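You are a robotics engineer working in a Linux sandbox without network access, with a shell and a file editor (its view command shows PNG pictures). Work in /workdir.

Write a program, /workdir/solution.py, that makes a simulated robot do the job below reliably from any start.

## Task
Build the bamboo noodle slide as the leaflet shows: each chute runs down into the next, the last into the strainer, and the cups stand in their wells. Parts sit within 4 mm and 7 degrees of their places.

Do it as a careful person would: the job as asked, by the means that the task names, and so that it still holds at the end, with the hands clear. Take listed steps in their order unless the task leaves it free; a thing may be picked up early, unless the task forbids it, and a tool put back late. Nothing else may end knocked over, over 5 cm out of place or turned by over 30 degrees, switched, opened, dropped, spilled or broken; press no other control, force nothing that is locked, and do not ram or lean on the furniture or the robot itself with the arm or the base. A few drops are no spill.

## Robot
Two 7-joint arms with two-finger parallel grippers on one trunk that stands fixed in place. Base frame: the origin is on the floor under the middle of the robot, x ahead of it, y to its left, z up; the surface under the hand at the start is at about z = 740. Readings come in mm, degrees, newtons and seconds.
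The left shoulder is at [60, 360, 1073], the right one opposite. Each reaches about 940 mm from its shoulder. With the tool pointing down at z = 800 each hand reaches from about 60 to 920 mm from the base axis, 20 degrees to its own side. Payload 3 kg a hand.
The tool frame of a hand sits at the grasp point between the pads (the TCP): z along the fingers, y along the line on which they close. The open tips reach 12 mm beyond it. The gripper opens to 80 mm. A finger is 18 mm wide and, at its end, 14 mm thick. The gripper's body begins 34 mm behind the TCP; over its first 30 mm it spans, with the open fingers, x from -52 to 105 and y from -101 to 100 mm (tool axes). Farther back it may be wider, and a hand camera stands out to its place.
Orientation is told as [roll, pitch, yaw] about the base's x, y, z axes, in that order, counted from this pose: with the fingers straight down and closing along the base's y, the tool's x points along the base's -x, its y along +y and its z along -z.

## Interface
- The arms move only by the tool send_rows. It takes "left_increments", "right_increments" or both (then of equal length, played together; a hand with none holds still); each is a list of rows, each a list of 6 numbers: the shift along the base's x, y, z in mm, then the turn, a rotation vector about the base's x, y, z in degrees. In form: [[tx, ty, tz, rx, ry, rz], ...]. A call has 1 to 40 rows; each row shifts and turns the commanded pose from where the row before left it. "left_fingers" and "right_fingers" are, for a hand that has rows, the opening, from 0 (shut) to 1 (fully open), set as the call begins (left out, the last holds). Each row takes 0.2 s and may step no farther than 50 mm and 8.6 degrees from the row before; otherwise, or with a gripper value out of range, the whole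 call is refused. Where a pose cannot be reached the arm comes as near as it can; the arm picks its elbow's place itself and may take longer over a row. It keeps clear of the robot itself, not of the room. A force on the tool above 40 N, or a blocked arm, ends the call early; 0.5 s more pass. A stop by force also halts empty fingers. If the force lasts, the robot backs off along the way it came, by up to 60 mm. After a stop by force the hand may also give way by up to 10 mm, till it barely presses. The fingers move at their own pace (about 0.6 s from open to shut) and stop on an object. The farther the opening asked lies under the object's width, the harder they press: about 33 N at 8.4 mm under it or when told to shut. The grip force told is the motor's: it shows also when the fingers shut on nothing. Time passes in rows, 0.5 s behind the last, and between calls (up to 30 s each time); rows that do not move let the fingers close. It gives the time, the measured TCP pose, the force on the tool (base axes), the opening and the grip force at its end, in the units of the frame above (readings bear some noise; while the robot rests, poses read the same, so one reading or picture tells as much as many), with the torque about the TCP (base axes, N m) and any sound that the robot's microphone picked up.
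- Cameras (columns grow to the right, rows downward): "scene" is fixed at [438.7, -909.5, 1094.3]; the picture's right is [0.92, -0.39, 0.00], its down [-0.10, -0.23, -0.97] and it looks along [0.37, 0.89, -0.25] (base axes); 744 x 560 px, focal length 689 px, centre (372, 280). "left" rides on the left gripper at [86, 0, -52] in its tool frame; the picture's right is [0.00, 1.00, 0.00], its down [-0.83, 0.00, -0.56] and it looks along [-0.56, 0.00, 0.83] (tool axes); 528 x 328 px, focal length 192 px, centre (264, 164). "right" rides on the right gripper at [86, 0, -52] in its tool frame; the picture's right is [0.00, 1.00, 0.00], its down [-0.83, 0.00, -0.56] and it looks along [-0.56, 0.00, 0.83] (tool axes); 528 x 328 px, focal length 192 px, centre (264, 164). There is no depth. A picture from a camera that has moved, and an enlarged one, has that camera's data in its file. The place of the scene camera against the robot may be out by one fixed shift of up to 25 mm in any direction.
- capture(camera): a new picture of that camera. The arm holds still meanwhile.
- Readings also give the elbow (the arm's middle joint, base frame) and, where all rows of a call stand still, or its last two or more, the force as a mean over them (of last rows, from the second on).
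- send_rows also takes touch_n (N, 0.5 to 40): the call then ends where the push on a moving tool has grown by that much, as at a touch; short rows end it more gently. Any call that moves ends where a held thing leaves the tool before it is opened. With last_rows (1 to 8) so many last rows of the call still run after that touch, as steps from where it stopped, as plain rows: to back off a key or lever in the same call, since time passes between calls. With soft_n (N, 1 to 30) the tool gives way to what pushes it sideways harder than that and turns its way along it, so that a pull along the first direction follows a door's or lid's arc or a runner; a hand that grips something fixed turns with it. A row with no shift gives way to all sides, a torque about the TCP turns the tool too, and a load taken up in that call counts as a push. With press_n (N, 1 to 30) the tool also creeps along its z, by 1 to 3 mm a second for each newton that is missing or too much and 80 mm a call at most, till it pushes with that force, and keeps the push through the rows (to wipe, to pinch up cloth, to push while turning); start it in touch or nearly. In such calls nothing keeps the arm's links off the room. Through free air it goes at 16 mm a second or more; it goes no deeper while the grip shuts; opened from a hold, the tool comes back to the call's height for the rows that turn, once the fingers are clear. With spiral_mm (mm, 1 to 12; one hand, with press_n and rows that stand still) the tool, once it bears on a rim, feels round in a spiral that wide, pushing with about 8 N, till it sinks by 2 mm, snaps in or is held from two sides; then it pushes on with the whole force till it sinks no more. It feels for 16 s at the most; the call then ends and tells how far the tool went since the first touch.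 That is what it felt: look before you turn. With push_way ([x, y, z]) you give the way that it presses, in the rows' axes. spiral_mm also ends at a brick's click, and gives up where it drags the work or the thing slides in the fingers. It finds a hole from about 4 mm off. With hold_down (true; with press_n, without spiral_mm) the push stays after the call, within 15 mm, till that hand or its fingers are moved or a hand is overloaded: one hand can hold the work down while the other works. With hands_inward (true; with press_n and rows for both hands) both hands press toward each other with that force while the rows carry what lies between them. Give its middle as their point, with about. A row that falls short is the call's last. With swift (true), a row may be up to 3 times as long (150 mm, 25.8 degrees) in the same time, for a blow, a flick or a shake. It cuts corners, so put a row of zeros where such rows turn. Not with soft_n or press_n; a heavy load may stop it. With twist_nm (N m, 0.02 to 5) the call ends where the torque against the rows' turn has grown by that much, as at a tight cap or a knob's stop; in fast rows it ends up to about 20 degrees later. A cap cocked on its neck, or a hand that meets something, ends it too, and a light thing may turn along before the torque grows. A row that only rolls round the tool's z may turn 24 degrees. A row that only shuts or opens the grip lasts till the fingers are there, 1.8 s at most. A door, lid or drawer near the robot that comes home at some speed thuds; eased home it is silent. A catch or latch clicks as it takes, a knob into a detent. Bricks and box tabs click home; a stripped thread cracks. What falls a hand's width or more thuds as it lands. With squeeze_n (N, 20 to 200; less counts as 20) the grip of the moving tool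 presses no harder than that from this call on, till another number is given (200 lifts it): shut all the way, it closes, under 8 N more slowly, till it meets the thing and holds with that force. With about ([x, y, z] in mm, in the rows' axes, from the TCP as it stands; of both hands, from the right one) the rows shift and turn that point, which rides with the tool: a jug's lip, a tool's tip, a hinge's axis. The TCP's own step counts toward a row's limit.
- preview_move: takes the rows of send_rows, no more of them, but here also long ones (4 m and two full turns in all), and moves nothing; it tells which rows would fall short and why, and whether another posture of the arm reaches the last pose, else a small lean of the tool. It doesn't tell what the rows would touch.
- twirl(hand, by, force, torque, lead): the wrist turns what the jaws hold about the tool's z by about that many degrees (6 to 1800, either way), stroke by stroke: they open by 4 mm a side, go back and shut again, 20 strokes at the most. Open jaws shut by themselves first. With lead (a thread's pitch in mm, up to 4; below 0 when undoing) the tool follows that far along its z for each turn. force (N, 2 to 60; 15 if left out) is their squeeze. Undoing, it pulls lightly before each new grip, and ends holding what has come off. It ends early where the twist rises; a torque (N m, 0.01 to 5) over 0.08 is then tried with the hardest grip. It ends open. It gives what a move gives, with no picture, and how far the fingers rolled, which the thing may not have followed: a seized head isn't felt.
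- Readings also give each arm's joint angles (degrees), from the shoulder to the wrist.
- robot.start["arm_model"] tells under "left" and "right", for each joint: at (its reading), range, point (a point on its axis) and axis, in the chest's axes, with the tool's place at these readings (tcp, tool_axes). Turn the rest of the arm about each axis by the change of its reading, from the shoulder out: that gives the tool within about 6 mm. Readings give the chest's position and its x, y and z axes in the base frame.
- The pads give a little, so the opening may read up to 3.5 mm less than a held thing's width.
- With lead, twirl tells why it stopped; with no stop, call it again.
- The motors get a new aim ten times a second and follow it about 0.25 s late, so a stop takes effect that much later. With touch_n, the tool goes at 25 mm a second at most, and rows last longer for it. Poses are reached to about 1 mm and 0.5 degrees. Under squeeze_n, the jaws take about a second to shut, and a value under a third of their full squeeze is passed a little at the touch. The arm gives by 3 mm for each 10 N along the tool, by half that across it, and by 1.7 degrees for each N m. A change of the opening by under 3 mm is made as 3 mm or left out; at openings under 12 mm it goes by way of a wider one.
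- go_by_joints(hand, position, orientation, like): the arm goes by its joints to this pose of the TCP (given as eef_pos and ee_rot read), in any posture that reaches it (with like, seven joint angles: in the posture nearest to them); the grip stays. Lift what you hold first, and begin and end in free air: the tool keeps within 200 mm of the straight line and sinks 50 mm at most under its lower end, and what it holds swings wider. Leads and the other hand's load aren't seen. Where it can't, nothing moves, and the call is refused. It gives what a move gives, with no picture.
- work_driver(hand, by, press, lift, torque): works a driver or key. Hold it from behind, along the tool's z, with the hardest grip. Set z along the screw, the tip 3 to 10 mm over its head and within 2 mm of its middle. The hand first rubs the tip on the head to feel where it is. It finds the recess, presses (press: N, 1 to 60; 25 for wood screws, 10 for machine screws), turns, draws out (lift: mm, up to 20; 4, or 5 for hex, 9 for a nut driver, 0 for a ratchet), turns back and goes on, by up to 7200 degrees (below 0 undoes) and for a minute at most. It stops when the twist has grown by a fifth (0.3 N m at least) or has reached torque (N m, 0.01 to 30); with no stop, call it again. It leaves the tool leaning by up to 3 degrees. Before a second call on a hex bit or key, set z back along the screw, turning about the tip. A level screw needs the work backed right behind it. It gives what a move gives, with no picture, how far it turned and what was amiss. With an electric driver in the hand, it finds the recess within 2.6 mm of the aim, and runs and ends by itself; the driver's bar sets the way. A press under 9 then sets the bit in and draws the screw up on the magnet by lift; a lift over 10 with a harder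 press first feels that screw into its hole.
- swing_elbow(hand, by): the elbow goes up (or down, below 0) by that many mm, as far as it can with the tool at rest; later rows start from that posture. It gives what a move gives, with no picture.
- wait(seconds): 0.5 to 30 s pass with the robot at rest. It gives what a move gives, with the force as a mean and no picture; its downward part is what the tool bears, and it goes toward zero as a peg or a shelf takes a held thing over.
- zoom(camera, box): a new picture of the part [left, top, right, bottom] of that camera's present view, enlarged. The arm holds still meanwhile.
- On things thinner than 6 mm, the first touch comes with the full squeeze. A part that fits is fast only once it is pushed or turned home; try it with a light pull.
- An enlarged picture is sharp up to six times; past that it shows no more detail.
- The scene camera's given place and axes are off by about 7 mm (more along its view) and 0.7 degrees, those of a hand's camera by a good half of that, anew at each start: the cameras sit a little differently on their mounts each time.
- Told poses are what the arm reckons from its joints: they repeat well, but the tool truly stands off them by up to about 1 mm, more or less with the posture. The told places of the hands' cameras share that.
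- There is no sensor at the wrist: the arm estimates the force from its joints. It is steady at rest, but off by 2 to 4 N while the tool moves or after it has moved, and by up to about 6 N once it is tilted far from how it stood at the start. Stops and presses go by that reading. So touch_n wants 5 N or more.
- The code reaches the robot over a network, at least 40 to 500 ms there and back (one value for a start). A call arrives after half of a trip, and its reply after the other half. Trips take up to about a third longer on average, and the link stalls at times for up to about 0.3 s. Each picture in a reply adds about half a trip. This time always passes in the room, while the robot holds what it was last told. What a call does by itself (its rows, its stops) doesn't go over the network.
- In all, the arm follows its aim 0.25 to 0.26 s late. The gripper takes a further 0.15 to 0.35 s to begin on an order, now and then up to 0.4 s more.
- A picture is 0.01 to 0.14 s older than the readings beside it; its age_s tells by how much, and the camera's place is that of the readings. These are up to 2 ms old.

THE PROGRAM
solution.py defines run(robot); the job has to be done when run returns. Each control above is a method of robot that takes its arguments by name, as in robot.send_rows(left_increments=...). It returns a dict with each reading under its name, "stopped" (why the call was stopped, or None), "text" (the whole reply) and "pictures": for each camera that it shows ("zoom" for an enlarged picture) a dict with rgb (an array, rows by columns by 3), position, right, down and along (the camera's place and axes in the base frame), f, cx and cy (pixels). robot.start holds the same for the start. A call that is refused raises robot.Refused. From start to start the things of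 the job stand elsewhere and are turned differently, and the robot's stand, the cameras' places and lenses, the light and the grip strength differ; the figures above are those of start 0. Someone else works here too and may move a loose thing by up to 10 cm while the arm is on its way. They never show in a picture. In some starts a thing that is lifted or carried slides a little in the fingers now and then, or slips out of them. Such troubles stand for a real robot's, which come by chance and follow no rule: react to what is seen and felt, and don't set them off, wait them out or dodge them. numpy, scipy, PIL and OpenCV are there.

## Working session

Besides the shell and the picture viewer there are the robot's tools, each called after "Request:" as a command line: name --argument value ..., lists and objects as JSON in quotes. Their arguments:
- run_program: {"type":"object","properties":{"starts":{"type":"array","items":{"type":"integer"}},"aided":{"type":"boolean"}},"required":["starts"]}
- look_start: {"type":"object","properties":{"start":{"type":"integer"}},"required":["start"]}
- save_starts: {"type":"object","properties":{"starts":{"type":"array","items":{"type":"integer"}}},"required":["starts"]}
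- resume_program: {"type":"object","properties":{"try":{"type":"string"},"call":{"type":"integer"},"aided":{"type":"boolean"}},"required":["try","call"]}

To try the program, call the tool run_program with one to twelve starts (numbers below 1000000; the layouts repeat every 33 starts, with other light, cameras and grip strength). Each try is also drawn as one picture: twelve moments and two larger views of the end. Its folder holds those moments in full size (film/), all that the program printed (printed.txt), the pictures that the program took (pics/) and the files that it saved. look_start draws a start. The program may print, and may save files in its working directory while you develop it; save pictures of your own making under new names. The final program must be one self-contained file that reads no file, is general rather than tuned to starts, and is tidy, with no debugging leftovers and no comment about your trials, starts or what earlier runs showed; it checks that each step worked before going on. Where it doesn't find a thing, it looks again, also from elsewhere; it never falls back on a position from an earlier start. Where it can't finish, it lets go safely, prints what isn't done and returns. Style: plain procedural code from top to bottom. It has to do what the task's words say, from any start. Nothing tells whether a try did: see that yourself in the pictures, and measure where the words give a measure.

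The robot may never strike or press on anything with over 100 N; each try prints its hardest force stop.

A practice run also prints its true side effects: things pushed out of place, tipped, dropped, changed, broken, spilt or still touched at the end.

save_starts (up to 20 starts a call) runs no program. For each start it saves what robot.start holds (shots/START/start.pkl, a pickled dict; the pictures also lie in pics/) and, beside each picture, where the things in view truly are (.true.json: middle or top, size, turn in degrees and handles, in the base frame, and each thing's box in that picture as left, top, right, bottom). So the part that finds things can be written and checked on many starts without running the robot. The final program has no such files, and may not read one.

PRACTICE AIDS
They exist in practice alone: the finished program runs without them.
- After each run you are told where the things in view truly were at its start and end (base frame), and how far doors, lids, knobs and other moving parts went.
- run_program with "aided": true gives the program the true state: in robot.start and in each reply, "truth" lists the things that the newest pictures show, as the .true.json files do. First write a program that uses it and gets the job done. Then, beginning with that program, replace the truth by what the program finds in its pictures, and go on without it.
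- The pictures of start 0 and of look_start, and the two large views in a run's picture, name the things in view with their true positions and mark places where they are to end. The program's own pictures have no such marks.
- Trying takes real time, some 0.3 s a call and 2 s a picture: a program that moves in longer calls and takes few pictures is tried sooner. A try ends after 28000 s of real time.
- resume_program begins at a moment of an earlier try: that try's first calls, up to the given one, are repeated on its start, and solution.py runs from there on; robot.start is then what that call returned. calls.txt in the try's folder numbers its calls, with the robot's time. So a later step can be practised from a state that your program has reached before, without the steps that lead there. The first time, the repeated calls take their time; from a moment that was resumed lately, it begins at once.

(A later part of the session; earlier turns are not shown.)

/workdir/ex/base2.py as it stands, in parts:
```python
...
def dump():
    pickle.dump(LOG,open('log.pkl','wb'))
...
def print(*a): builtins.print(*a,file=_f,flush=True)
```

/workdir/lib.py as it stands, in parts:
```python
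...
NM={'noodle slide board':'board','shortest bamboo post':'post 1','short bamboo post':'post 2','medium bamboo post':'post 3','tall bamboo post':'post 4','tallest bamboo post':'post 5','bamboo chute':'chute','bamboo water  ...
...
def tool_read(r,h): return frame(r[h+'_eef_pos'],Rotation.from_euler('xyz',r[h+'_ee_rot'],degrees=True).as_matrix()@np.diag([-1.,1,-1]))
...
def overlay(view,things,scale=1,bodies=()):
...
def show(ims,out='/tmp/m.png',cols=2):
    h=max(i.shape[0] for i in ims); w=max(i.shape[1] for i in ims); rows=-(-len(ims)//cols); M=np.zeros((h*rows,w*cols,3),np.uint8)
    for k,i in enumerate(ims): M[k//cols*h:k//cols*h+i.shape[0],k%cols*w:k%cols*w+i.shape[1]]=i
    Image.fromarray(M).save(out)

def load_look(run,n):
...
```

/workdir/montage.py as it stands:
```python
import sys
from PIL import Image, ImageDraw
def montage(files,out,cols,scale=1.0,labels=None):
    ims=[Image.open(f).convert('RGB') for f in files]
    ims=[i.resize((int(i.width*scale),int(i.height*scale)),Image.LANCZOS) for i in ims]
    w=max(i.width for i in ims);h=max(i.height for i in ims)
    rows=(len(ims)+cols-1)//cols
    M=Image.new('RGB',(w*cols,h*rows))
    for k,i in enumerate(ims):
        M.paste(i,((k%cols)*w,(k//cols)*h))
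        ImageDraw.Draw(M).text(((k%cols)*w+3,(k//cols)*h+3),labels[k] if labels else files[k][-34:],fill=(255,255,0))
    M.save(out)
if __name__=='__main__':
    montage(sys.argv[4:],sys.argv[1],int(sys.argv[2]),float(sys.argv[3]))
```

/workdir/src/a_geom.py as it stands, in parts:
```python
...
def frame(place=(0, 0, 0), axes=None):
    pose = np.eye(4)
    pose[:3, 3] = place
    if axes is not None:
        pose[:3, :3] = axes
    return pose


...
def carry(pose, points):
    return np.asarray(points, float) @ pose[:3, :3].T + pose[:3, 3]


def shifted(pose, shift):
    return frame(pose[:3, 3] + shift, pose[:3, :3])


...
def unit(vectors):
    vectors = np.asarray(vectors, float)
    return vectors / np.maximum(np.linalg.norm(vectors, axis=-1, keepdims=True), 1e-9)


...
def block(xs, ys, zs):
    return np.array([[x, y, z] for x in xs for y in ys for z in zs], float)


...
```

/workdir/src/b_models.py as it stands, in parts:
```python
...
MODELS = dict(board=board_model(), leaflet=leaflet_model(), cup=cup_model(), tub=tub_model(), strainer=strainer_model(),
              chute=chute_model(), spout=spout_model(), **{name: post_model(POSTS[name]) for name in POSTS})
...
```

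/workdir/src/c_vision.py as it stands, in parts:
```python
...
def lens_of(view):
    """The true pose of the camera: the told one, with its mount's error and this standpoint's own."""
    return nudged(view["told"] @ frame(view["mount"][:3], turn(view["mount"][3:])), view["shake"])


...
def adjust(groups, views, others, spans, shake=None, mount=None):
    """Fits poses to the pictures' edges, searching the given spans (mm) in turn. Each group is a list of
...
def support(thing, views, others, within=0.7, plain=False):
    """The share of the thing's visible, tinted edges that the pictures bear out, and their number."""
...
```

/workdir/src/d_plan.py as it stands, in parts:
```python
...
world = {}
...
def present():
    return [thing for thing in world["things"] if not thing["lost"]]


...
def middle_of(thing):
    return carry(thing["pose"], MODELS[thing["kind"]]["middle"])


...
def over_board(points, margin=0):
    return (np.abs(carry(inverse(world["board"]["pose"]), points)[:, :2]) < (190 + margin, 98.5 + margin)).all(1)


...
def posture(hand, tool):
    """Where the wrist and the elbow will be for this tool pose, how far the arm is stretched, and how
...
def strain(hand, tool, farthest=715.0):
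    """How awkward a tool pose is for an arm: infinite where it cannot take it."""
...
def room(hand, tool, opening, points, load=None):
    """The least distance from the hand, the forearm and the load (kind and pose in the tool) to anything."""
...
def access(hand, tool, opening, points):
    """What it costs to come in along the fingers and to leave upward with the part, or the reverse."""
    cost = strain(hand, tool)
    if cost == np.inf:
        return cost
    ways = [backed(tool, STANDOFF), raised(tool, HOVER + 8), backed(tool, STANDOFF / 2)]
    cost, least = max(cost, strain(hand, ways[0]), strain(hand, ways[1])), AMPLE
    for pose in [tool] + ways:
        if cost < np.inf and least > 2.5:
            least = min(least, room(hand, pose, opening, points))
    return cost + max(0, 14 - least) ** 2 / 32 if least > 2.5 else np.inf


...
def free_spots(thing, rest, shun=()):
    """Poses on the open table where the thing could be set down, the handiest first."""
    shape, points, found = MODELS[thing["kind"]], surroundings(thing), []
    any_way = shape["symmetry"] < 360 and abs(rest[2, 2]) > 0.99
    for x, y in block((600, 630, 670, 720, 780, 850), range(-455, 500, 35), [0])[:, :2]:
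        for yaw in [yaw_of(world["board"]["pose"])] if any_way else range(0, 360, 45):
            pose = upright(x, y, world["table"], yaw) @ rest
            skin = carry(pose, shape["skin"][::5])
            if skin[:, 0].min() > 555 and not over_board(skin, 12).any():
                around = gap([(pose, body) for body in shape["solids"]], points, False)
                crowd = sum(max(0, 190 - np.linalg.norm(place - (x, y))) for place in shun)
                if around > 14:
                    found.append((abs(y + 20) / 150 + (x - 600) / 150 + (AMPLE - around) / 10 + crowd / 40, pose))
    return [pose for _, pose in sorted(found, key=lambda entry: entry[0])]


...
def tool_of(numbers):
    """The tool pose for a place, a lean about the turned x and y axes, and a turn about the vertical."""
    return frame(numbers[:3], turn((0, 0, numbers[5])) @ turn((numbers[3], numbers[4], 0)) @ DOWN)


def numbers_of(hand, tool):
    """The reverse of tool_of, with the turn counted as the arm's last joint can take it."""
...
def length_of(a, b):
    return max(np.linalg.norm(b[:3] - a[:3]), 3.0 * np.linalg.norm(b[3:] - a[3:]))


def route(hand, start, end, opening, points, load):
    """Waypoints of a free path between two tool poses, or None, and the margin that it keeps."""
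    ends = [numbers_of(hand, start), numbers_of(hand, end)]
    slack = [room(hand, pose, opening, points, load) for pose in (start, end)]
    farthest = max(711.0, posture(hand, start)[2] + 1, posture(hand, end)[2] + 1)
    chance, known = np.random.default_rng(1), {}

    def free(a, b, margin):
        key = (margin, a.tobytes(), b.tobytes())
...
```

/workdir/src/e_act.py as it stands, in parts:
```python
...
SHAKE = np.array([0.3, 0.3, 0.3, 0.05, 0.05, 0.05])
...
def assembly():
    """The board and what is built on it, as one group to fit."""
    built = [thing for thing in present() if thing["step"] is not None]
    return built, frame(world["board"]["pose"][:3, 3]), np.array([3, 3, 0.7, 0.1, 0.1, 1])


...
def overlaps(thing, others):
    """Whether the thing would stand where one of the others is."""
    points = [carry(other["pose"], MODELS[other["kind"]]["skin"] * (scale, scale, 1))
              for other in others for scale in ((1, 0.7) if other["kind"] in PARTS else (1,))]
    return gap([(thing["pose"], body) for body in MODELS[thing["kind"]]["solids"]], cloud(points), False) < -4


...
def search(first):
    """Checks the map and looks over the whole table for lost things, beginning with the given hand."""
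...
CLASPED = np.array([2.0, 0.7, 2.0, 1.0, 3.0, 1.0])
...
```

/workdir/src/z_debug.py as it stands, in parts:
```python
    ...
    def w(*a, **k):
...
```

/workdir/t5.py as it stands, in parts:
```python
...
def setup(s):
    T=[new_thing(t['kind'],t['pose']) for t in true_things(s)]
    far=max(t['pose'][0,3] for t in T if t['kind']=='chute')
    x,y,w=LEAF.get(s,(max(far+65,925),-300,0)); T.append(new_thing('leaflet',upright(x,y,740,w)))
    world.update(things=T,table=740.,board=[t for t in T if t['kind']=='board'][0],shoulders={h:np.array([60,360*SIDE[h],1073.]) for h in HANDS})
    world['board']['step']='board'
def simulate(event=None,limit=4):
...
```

View /workdir/runs/012_start14/film.png

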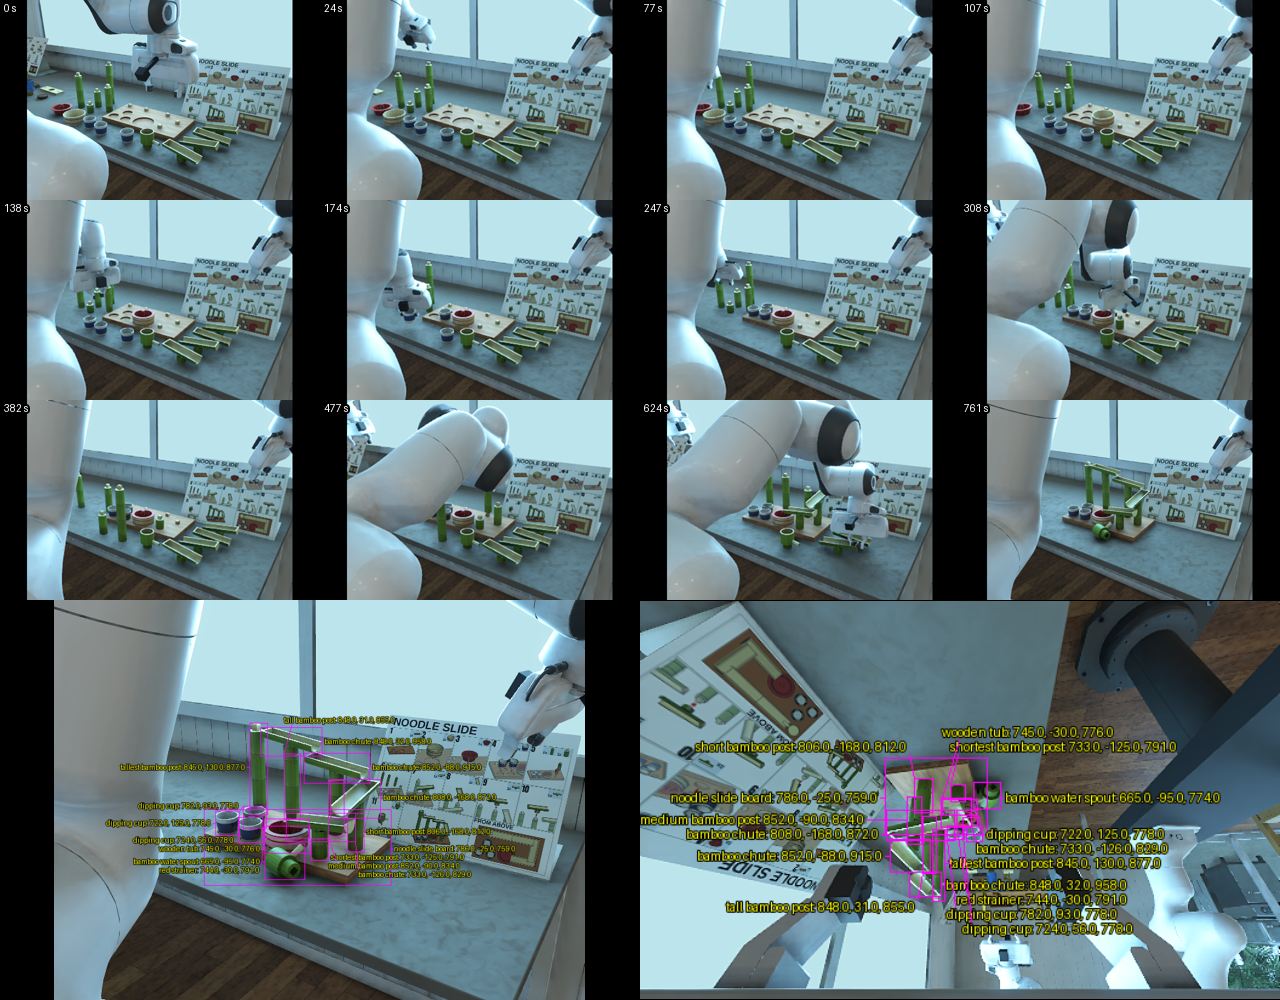

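```bash
cd /workdir; awk '$1>=97' runs/012_start8/out.txt | cut -c1-250 | grep -v '^ *[0-9]* *identified' | head -24; cat > /tmp/a.py <<'EOF'
import sys; sys.path.insert(0,'/workdir')
from lib import *
d=load_look('012_start8',17); r=d['reading']
th=[t for t in d['things'] if 'hold' in t][0]
print(th['pose'][:3,3],[ (v['f'],support(th,[v],present())) for v in d['views']])
ims=[overlay(v,[th],1) for v in d['views']]+[v['rgb'] for v in d['views']]
show(ims,cols=2)
EOF
python3 /tmp/a.py
```

```text
   97    look012 #53 left [716.3 -19.9 832.5   6.5  -0.1 -72.3] [192, 430] o 17.8 q [ 75. -16.  49. -32.]
   97    check_seat tub True [-0.   0.1  0.3 -0.   0.1 -0. ] (0.83, 190)
   97  install strainer
   97   carry_out <left strainer w15 lean12 hd0 step=strainer cost0.1 at (692.3,407.6,740.2|y-0.0 l0.1) goal (765.3,-4.5,765.4|y-4.8 l0.0)>
  103      look013 #57 left [681.1 408.5 918.5  -0.1 -12.   -0.1] [192, 643] o 27.6 q [120.   4.  28.  -8.]
  103      fit_loose <strainer (692.7,407.6,740.3|y-0.0 l0.1)>
  105      look014 #60 left [682.  408.3 827.6  -0.1 -12.   -0.1] [192, 554] o 27.6 q [119.   6.  18.  -9.]
  105      fit_loose <strainer (692.7,407.6,740.5|y-0.0 l0.1)>
  106        #62 no touch None [692.9, 407.7, 784.6] F [-0.2, 0.2, 1.2] o 27.6
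  109     felt True off at point [0.2 0.  0.1] track [-1.4  1.5  0.  -0.  -0.1 -0.1]
  110     closed 14.7 44.6 [-0.2, 0.4, 1.0]
  118      look015 #67 left [763.8  -2.8 833.3   0.1 -12.1  -4.7] [192, 478] o 14.7 q [70. -4. 43. 26.]
  118     held True slip(tool) [-22.7   0.5  17.2  -0.8   0.2  -3.6] pose (789.5,-4.3,777.2|y-1.0 l0.2) board (807.7,-4.1,740.0|y-94.8 l0.1) sup (0.72, 92)
  120      look016 #70 left [737.5  -2.3 844.7   0.1 -12.1  -4.7] [192, 595] o 14.7 q [80. -4. 39. 28.]
  120     held True slip(tool) [-22.6   0.9  17.4  -0.7   0.2  -3.9] pose (763.2,-3.6,788.4|y-0.8 l0.1) board (807.6,-4.1,740.1|y-94.8 l0.1) sup (0.65, 100)
  121        #72 STOP stopped in row 5 (left hand): the force on the tool changed by as much as was asked; the commanded pose now lies on the row's line, as far along as th [739.6, -3.5, 842.3] F [1.0, 0.0, 1.7] o 14.7
  123     felt False off at point [ 0.  -0.2 24.6] track [-1.7  1.   0.   0.   0.2  0. ]
  124      look017 #75 left [738.   -2.  845.    0.1 -12.1  -4.7] [192, 595] o 14.7 q [80. -4. 39. 28.]
  124      check_map lost [('<tub (765.2,-4.6,754.5|y-4.5 l0.2)>', (0.3, 61))]
  124     held True slip(tool) [-22.8   0.7  17.2  -0.5   1.7  -3.8] pose (762.6,-3.5,789.0|y-0.8 l1.6) board (807.7,-4.2,740.1|y-94.7 l0.1) sup (0.7, 98)
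  124    put FAILED
  124    set_down <left strainer w15 lean12 hd0 step=strainer cost0.1 at (762.6,-3.5,789.0|y-0.8 l1.6) goal (765.3,-4.5,765.4|y-4.8 l0.0)> (692.7,407.6,740.5|y-0.0 l0.1)
  124  Traceback (most recent call last):
  File "solution.py", line 1726, in run
[763.69  -3.27 788.72] [(192.2, (np.float64(0.423728813559322), 59)), (595.2, (np.float64(0.45), 40))]
```

```bash
cd /workdir; cat > /tmp/a.py <<'EOF'
import sys; sys.path.insert(0,'/workdir')
from lib import *
d=load_look('012_start8',15); r=d['reading']
th=[t for t in d['things'] if 'hold' in t][0]
print(th['pose'][:3,3],[ (v['f'],support(th,[v],present())) for v in d['views']])
ims=[overlay(v,[th],1) for v in d['views']]
adjust([([th],tool_read(r,'left'),CLASPED),assembly()],d['views'],present(),(3, 3, 2, 1.5, 1, 1, 0.7, 0.7),SHAKE)
print(th['pose'][:3,3],[ (v['f'],support(th,[v],present())) for v in d['views']])
ims+=[overlay(v,[th],1) for v in d['views']]
show(ims,cols=2)
EOF
python3 /tmp/a.py
```

```text
[763.58  -2.8  789.29] [(192.2, (np.float64(0.6507936507936508), 63)), (478.3, (np.float64(0.5897435897435898), 39))]
[764.15  -2.75 789.34] [(192.2, (np.float64(0.6031746031746031), 63)), (478.3, (np.float64(0.5675675675675675), 37))]
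```

View /tmp/m.png

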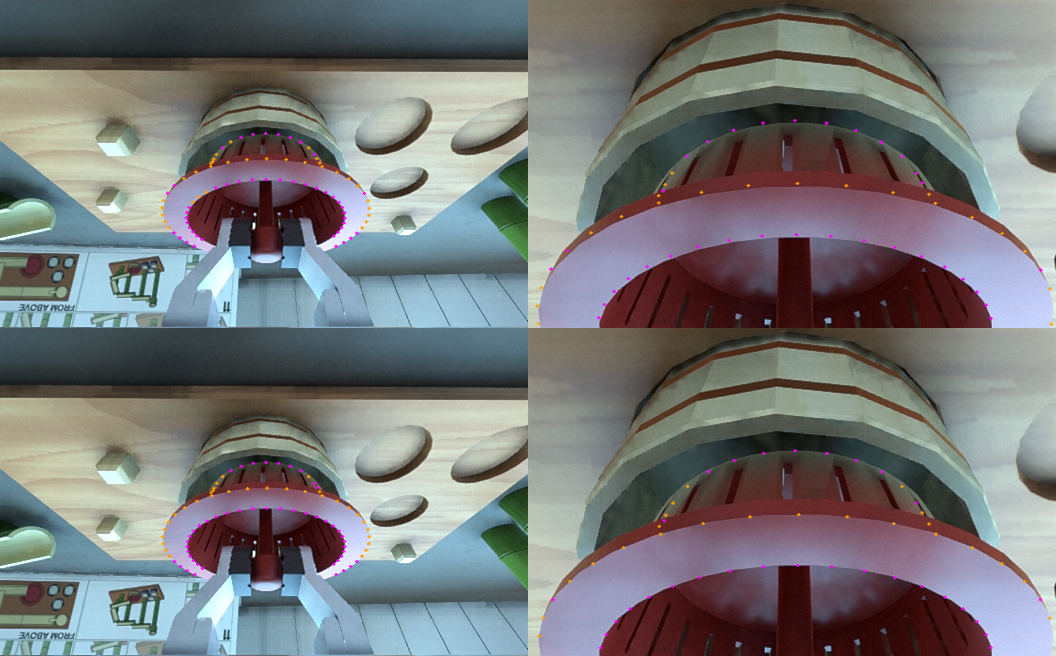

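```bash
cd /workdir; cat > /tmp/a.py <<'EOF'
import glob,re,numpy as np,collections
np.set_printoptions(suppress=True,linewidth=170,precision=1)
D=collections.defaultdict(list)
for f in sorted(glob.glob('runs/01[02]_*/out.txt')+glob.glob('runs/009_*/out.txt')):
    k=None
    for l in open(f):
        m=re.search(r'carry_out <(\w+) (\w+).*? w(\d+)',l)
        if m: k=(m.group(2),m.group(3)); first=True
        if 'slip(tool)' in l and first:
            first=False; v=[float(x) for x in re.search(r'\[(.*?)\]',l).group(1).split()]; s=re.search(r'sup \((.*?),',l)
            D[k].append(v+[float(s.group(1)) if s else 0])
            if np.abs(v[:3]).max()>2.5 or np.abs(v[3:]).max()>4 and k[0]!='tub': print(f[5:16],k,v,l[:6],s and s.group(1))
for k,v in D.items():
    v=np.array(v); print(k,len(v),'med',np.median(v[:,:6],0),'p90',np.percentile(abs(v[:,:6]),90,axis=0),'sup',np.round(np.percentile(v[:,6],[0,10,50])*100))
EOF
python3 /tmp/a.py; grep -h -A3 "fingers\|left the tool" runs/010_start*/out.txt | head -8 | cut -c1-200; ls runs/012_start1 | grep -v look; sed -n 150,156p runs/012_start1/calls.txt | cut -c1-300
```

```text
012_start1/ ('chute', '4') [1.3, 0.4, 2.9, 3.5, -1.4, -1.1]   656  0.7
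012_start11 ('post', '33') [2.6, -0.4, -1.5, -0.3, -1.1, 0.1]   250  0.93
012_start13 ('post', '33') [8.8, 1.0, 2.5, -1.9, 27.9, -0.7]   343  0.44
012_start8/ ('strainer', '15') [-22.7, 0.5, 17.2, -0.8, 0.2, -3.6]   118  0.72
('tub', '4') 16 med [-0.1 -0.1  0.2 -0.6  0.  -0.2] p90 [0.8 0.8 0.8 1.2 1.6 1.4] sup [51. 63. 72.]
('strainer', '15') 18 med [-0.1  0.3 -0.1  0.1  0.1 -0.1] p90 [1.2 0.7 1.1 0.5 1.5 0.3] sup [63. 66. 78.]
('cup', '52') 6 med [-0.4  0.6 -0.2  0.1 -0.1  0.2] p90 [0.7 0.7 0.9 0.7 0.5 0.3] sup [79. 80. 84.]
('post', '33') 94 med [ 0.  -0.1  0.1  0.  -0.1  0.1] p90 [1.  0.8 1.  0.6 0.9 0.6] sup [44. 77. 82.]
('chute', '43') 31 med [ 0.2  0.4 -0.1 -0.1 -0.1  0.2] p90 [0.9 0.7 0.8 0.8 0.5 0.7] sup [67. 70. 79.]
('chute', '4') 34 med [-0.1  0.1  0.2  0.   0.1 -0.1] p90 [1.2 1.3 1.4 2.5 0.7 1.1] sup [63. 68. 80.]
('spout', '51') 14 med [-0.2  0.3  0.1  0.1  0.1  0.1] p90 [0.6 0.8 0.9 0.4 0.5 0.4] sup [63. 65. 73.]
('cup', '51') 39 med [-0.3  0.3 -0.1  0.1 -0.1  0.1] p90 [0.8 0.7 0.7 0.4 0.4 0.2] sup [72. 76. 83.]
('chute', '33') 1 med [ 0.  -0.1 -0.2 -0.3 -0.1 -0.1] p90 [0.  0.1 0.2 0.3 0.1 0.1] sup [75. 75. 75.]
    set_fingers(hand, max(opening_now(hand), 60) if room(hand, tool_now(hand), 60, surroundings()) > 5 else opening_now(hand))
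    ~~~~~~~~~~~^^^^^^^^^^^^^^^^^^^^^^^^^^^^^^^^^^^^^^^^^^^^^^^^^^^^^^^^^^^^^^^^^^^^^^^^^^^^^^^^^^^^^^^^^^^^^^^^^^^^^^^^^^^^^^^
  File "solution.py", line 1364, in w
    try: r = fn(*a, **k)
--
  File "solution.py", line 955, in set_fingers
    send(hand, [world["aims"][hand]], **{hand + "_fingers": opening / 80})
    ~~~~^^^^^^^^^^^^^^^^^^^^^^^^^^^^^^^^^^^^^^^^^^^^^^^^^^^^^^^^^^^^^^^^^^
calls.txt
film
film.png
out.txt
pics
printed.txt
solution.py
150 225.9 s send_rows
151 227.5 s send_rows
152 230.3 s send_rows
153 232.3 s send_rows
154 240.6 s send_rows
155 241.9 s send_rows
156 242.0 s capture
```

```bash
cd /workdir; cat > t12.py <<'EOF'
# change detector statistics
from lib import *
rng=np.random.default_rng(0); R=[]
def scores(th,view,others):
    dist=np.linalg.norm(middle_of(th)-lens_of(view)[:3,3]); w=max(1.6,dist/200)
    s,c=support(th,[view],others,w)
    if c<20: return None
    tr=dict(th); adjust([([tr],frame(middle_of(th)),np.array([2,2,2,.3,.3,.5]))],[view],others,(4,3,2))
    s2,_=support(tr,[view],others,max(.9,dist/300)); s3,_=support(tr,[view],others,w)
    return [dist/view['f'],c,s,s2,s3]
for run in sys.argv[2:]:
    n=len(glob.glob('runs/%s/look*.pkl'%run))
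    for k in range(9,n+1,2):
        d=load_look(run,k); v=d['views'][0]
        if not d['truth']: continue
        T=[(NM[t['name']],np.array(t.get('centre',t.get('middle')))) for t in d['truth'] if t['name'] in NM]
        P=present()
        for th in P:
            if th['kind']=='leaflet' or 'hold' in th: continue
            dd=[np.linalg.norm(c-middle_of(th)) for kk,c in T if kk==th['kind']]
            if not dd or min(dd)>6: continue
            if np.linalg.norm(middle_of(th)-lens_of(v)[:3,3])>2.6*v['f']: continue
            others=[o for o in P if o is not th]
            r=scores(th,v,others)
            if r: R.append((run,k,th['kind'],th['step'] is not None,1,*r))
            if th['step'] is None and rng.random()<.6:
                a=rng.uniform(0,6.3); g=dict(th,pose=shifted(th['pose'],rng.uniform(40,100)*np.array([np.cos(a),np.sin(a),0])))
                if not overlaps(g,others) and g['pose'][0,3]>560:
                    r=scores(g,v,others)
                    if r: R.append((run,k,th['kind'],False,0,*r))
pickle.dump(R,open(sys.argv[1],'wb'))
EOF
(python3 t12.py /tmp/r1.pkl 012_start1 012_start10 012_start8 012_start5 & python3 t12.py /tmp/r2.pkl 012_start2 012_start11 012_start13 012_start14; wait)
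cat > /tmp/a.py <<'EOF'
import pickle,numpy as np
np.set_printoptions(suppress=True,linewidth=170,precision=2)
R=pickle.load(open('/tmp/r1.pkl','rb'))+pickle.load(open('/tmp/r2.pkl','rb'))
for lo,hi in ((20,40),(40,80),(80,1000)):
  for name,sel in (('inst',lambda r:r[4] and r[3]),('loose',lambda r:r[4] and not r[3]),('gone',lambda r:not r[4])):
    A=np.array([r[5:] for r in R if sel(r) and lo<=r[6]<hi and r[5]<2.2])
    q=[0,1,5,50] if name!='gone' else [50,80,90,97]
    print(lo,name,len(A),*[np.percentile(A[:,c],q) for c in (2,3,4)])
for r in sorted([r for r in R if r[4] and r[6]>=40],key=lambda r:r[9])[:14]: print(r[:4],np.array(r[5:]))
EOF
python3 /tmp/a.py
```

```text
20 inst 378 [0.06 0.09 0.23 0.82] [0.04 0.1  0.3  0.79] [0.04 0.13 0.38 0.84]
20 loose 131 [0.41 0.47 0.62 0.91] [0.31 0.49 0.61 0.91] [0.5  0.53 0.68 0.92]
20 gone 60 [0.08 0.23 0.32 0.45] [0.06 0.19 0.24 0.4 ] [0.09 0.27 0.34 0.48]
40 inst 523 [0.22 0.41 0.51 0.86] [0.15 0.42 0.52 0.83] [0.27 0.44 0.59 0.89]
40 loose 191 [0.49 0.52 0.62 0.91] [0.5  0.56 0.67 0.9 ] [0.58 0.62 0.74 0.93]
40 gone 99 [0.15 0.26 0.33 0.53] [0.13 0.23 0.28 0.44] [0.19 0.28 0.36 0.56]
80 inst 601 [0.16 0.43 0.54 0.82] [0.42 0.48 0.54 0.8 ] [0.49 0.53 0.6  0.86]
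80 loose 484 [0.29 0.52 0.66 0.89] [0.3  0.51 0.64 0.87] [0.41 0.57 0.69 0.9 ]
80 gone 139 [0.13 0.2  0.24 0.36] [0.1  0.16 0.22 0.27] [0.13 0.21 0.25 0.37]
('012_start1', 111, 'cup', True) [ 1.41 55.    0.22  0.15  0.27]
('012_start14', 77, 'board', True) [ 2.27 76.    0.29  0.25  0.3 ]
('012_start10', 83, 'board', True) [ 2.13 40.    0.3   0.28  0.31]
('012_start8', 17, 'tub', True) [ 0.83 60.    0.32  0.17  0.32]
('012_start11', 73, 'board', True) [ 2.46 52.    0.37  0.35  0.35]
('012_start5', 87, 'chute', True) [ 1.33 51.    0.41  0.37  0.37]
('012_start5', 41, 'chute', False) [  2.11 109.     0.59   0.41   0.41]
('012_start11', 59, 'board', True) [ 2.24 63.    0.41  0.35  0.41]
('012_start1', 47, 'cup', True) [  2.33 110.     0.41   0.4    0.43]
('012_start1', 83, 'board', True) [ 2.37 97.    0.43  0.4   0.43]
('012_start1', 35, 'cup', True) [  2.34 111.     0.43   0.38   0.43]
('012_start1', 115, 'cup', True) [  2.34 113.     0.46   0.4    0.43]
('012_start10', 77, 'chute', True) [ 1.97 69.    0.48  0.42  0.44]
('012_start10', 69, 'board', True) [ 2.14 40.    0.42  0.44  0.44]
```

```bash
cd /workdir; python3 - <<'EOF'
import re
def sub(path, old, new):
    s=open(path).read(); assert s.count(old)==1,(path,old,s.count(old)); open(path,'w').write(s.replace(old,new))
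def between(path, a, b, new):
    s=open(path).read(); i=s.index(a); j=s.index(b,i) if b else len(s); open(path,'w').write(s[:i]+new+s[j:])
P='src/d_plan.py'; E='src/e_act.py'
between(P,'def route(',None,'''def toll(path, grounded):
    """The length of a path, weighted by its risk. An empty hand is safest high up. A load, which would touch
    the table with the tool at the grounded height, is safest low, off the board and far from the table's edge."""
    shares = np.linspace(0.05, 0.95, 10)[:, None]
    total = 0.0
    for a, b in zip(path, path[1:]):
        places = a[:3] + shares * (b - a)[:3]
        risk = np.maximum(0, 1000 - places[:, 2]) / 150
        if grounded is not None:
            risk = np.abs(places[:, 2] - grounded) / 35 + np.maximum(0, 625 - places[:, 0]) / 25 + over_board(places)
        total += length_of(a, b) * (0.7 + risk.mean()) + 30
    return total


def sketches(hand, ends, empty, chance):
    """Many paths to choose from: straight, up and over, and by way of points nearer to the shoulder."""
    def way_out(numbers, rise, back, aside, height, righted):
        inward = unit((world["shoulders"][hand] - numbers[:3]) * (1, 1, 0))
        above = numbers + (0, 0, rise, 0, 0, 0)
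        clear = above + np.r_[back * inward + aside * np.cross(inward, (0, 0, 1)), 0, 0, 0]
        clear[2] = max(clear[2], height)
        clear[3:5] *= 1 - righted
        return [above, clear]

    lower, upper = sorted(at[2] for at in ends)
    pairs = [[[], []]]
    for height in upper + np.arange(0, 330, 30.0):
        for backs in ((0, 0), (130, 0), (0, 130), (130, 130)):
            pairs.append([way_out(at, height - at[2], back, 0, height, 0) for at, back in zip(ends, backs)])
    for _ in range(400):
        height = chance.uniform(lower, upper + 260)
        pairs.append([way_out(at, chance.choice((0.0, 30.0, 60.0, 110.0, 170.0)), chance.uniform(0, 330),
                              chance.uniform(-140, 140), height, chance.choice((0, 1)) * empty) for at in ends])
    paths = [[ends[0]] + out + back[::-1] + [ends[1]] for out, back in pairs]
    return [[path[0]] + [b for a, b in zip(path, path[1:]) if length_of(a, b) > 1e-6] for path in paths]


def varied(path, chance):
    """The path with one waypoint left out, moved, or added."""
    path, k, choice = list(path), chance.integers(1, len(path)), chance.random()
    if choice < 0.15 and k < len(path) - 1:
        return path[:k] + path[k + 1:]
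    if choice < 0.45 or k == len(path) - 1:
        path.insert(k, path[k - 1] + chance.random() * (path[k] - path[k - 1]))
    step = chance.normal(size=6) * (70, 70, 50, 0, 0, 25) * (chance.random(6) < 0.6) * chance.choice((0.3, 1.0, 1.6))
    path[k] = path[k] + step
    return path


def route(hand, start, end, opening, points, load=None):
    """Waypoints of a free path between two tool poses, or None, and the margin that it keeps."""
    ends = [numbers_of(hand, start), numbers_of(hand, end)]
    slack = [room(hand, pose, opening, points, load) for pose in (start, end)]
    farthest = max(711.0, posture(hand, start)[2] + 1, posture(hand, end)[2] + 1)
    chance, known, grounded = np.random.default_rng(1), {}, None
    if load is not None:
        grounded = start[2, 3] - carry(start @ load[1], MODELS[load[0]]["skin"])[:, 2].min() + world["table"]

    def is_clear(numbers, margin):
        tool = tool_of(numbers)
        needed = min([margin] + [least - 1.5 + 0.08 * length_of(numbers, at) for least, at in zip(slack, ends)])
        awkward = strain(hand, tool, farthest) == np.inf and length_of(numbers, ends[0]) > 60
        return not awkward and room(hand, tool, opening, points, load) >= needed

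    def is_free(path, margin):
        keys = [(margin, a.tobytes(), b.tobytes()) for a, b in zip(path, path[1:])]
        if not all(known.get(key, True) for key in keys):
            return False
        for key, a, b in zip(keys, path, path[1:]):
            if key not in known:
                shares = np.linspace(1, 0, int(length_of(a, b) / 14) + 1, endpoint=False)
                known[key] = all(is_clear(a + share * (b - a), margin) for share in shares[np.argsort(-shares * 4 % 1)])
            if not known[key]:
                return False
        return True

    paths = sorted(sketches(hand, ends, load is None, chance), key=lambda path: toll(path, grounded))
    for margin in (26, 14, 6, 2.5):
        for path in paths:
            if is_free(path, margin):
                for _ in range(0 if load is None or len(path) < 2 else 700):
                    trial = varied(path, chance)
                    if toll(trial, grounded) < toll(path, grounded) - 3 and is_free(trial, margin):
                        path = trial
                return path, margin
    return None, 0
''')
sub(P,"max(0, 14 - least) ** 2 / 32","max(0, 14 - least) ** 2 / 22")
sub(P,"block((600, 630, 670, 720, 780, 850), range","block((600, 620, 640, 670, 720, 780, 850), range")
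sub(P,"(x - 600) / 150","abs(x - 640) / 100")
EOF
cat > t13.py <<'EOF'
# carry profiles
from t5 import *
import t5
_route=route
def route2(h,a,b,o,p,load=None):
    t=time.time(); r=_route(h,a,b,o,p,load)
    if load is not None and r[0] is not None:
        g=a[2,3]-carry(a@load[1],MODELS[load[0]]['skin'])[:,2].min()+740
        print('  %-8s %s %.1fs m%d toll %d'%(load[0],h[0],time.time()-t,r[1],toll(r[0],g)),' '.join('(%d,%d,%d|%d)'%(n[0],n[1],n[2]-g,n[5]) for n in r[0]))
    return r
t5.route=route2
for s in map(int,sys.argv[1:]):
    setup(s); t0=time.time(); n,out=simulate(); print(s,'%ds %dmv'%(time.time()-t0,n),'; '.join(out),flush=True)
EOF
python3 t13.py 1
```

```text
  tub      l 0.5s m26 toll 1105 (605,292,32|24) (619,258,91|26) (689,91,67|21) (734,23,38|21)
  strainer l 0.8s m26 toll 1826 (704,451,32|-28) (626,356,43|6) (685,41,109|-1) (747,-13,94|-24) (751,-19,49|-31)
  cup      l 0.3s m26 toll 321 (635,131,32|-108) (664,105,43|-114) (735,68,38|-105)
  cup      l 0.5s m26 toll 1080 (584,43,32|-119) (662,45,88|-132) (795,98,83|-154) (795,101,38|-151)
  cup      l 0.5s m26 toll 587 (602,-44,32|-48) (659,115,44|-57) (736,137,38|-76)
  post 1   l 0.6s m26 toll 598 (720,252,32|49) (641,204,28|33) (634,-5,26|-36) (620,-35,24|-45)
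  post 1   r 0.4s m26 toll 387 (620,-35,32|44) (671,-69,48|42) (735,-114,46|44)
  post 2   l 0.5s m26 toll 704 (760,313,32|-9) (635,187,30|-5) (640,58,27|8) (640,-35,24|28)
  post 2   r 0.5s m26 toll 999 (640,-35,32|134) (682,-99,94|136) (743,-131,106|143) (807,-160,46|134)
  post 3   l 0.5s m26 toll 1377 (826,224,32|-115) (851,199,94|-130) (847,-22,70|-204) (853,-82,46|-211)
  post 4   l 0.6s m26 toll 1194 (851,369,32|-64) (760,285,37|-20) (850,168,86|-4) (858,35,46|-1)
  post 5   l 0.3s m26 toll 388 (865,292,31|-168) (861,158,47|-179) (860,135,45|-181)
  chute    r 0.6s m26 toll 1142 (860,-328,32|86) (816,-292,88|68) (739,-254,69|80) (732,-165,100|98) (735,-114,88|90)
  chute    r 0.5s m26 toll 1405 (604,-284,32|88) (643,-193,135|41) (807,-160,131|0)
  chute    r 0.9s m26 toll 2749 (694,-373,32|0) (579,-348,46|37) (720,-89,137|134) (809,-46,199|168) (857,-16,174|177)
  chute    r 0.9s m26 toll 3271 (744,-353,32|91) (724,-334,107|104) (799,-96,247|85) (837,36,217|90)
  spout    l 0.8s m26 toll 2730 (617,-129,32|-191) (646,12,57|-193) (836,122,285|-191) (860,135,260|-181)
1 33s 17mv post 3 l 4.0 w33 l51; chute 3 r 6.1 w4 l24
```

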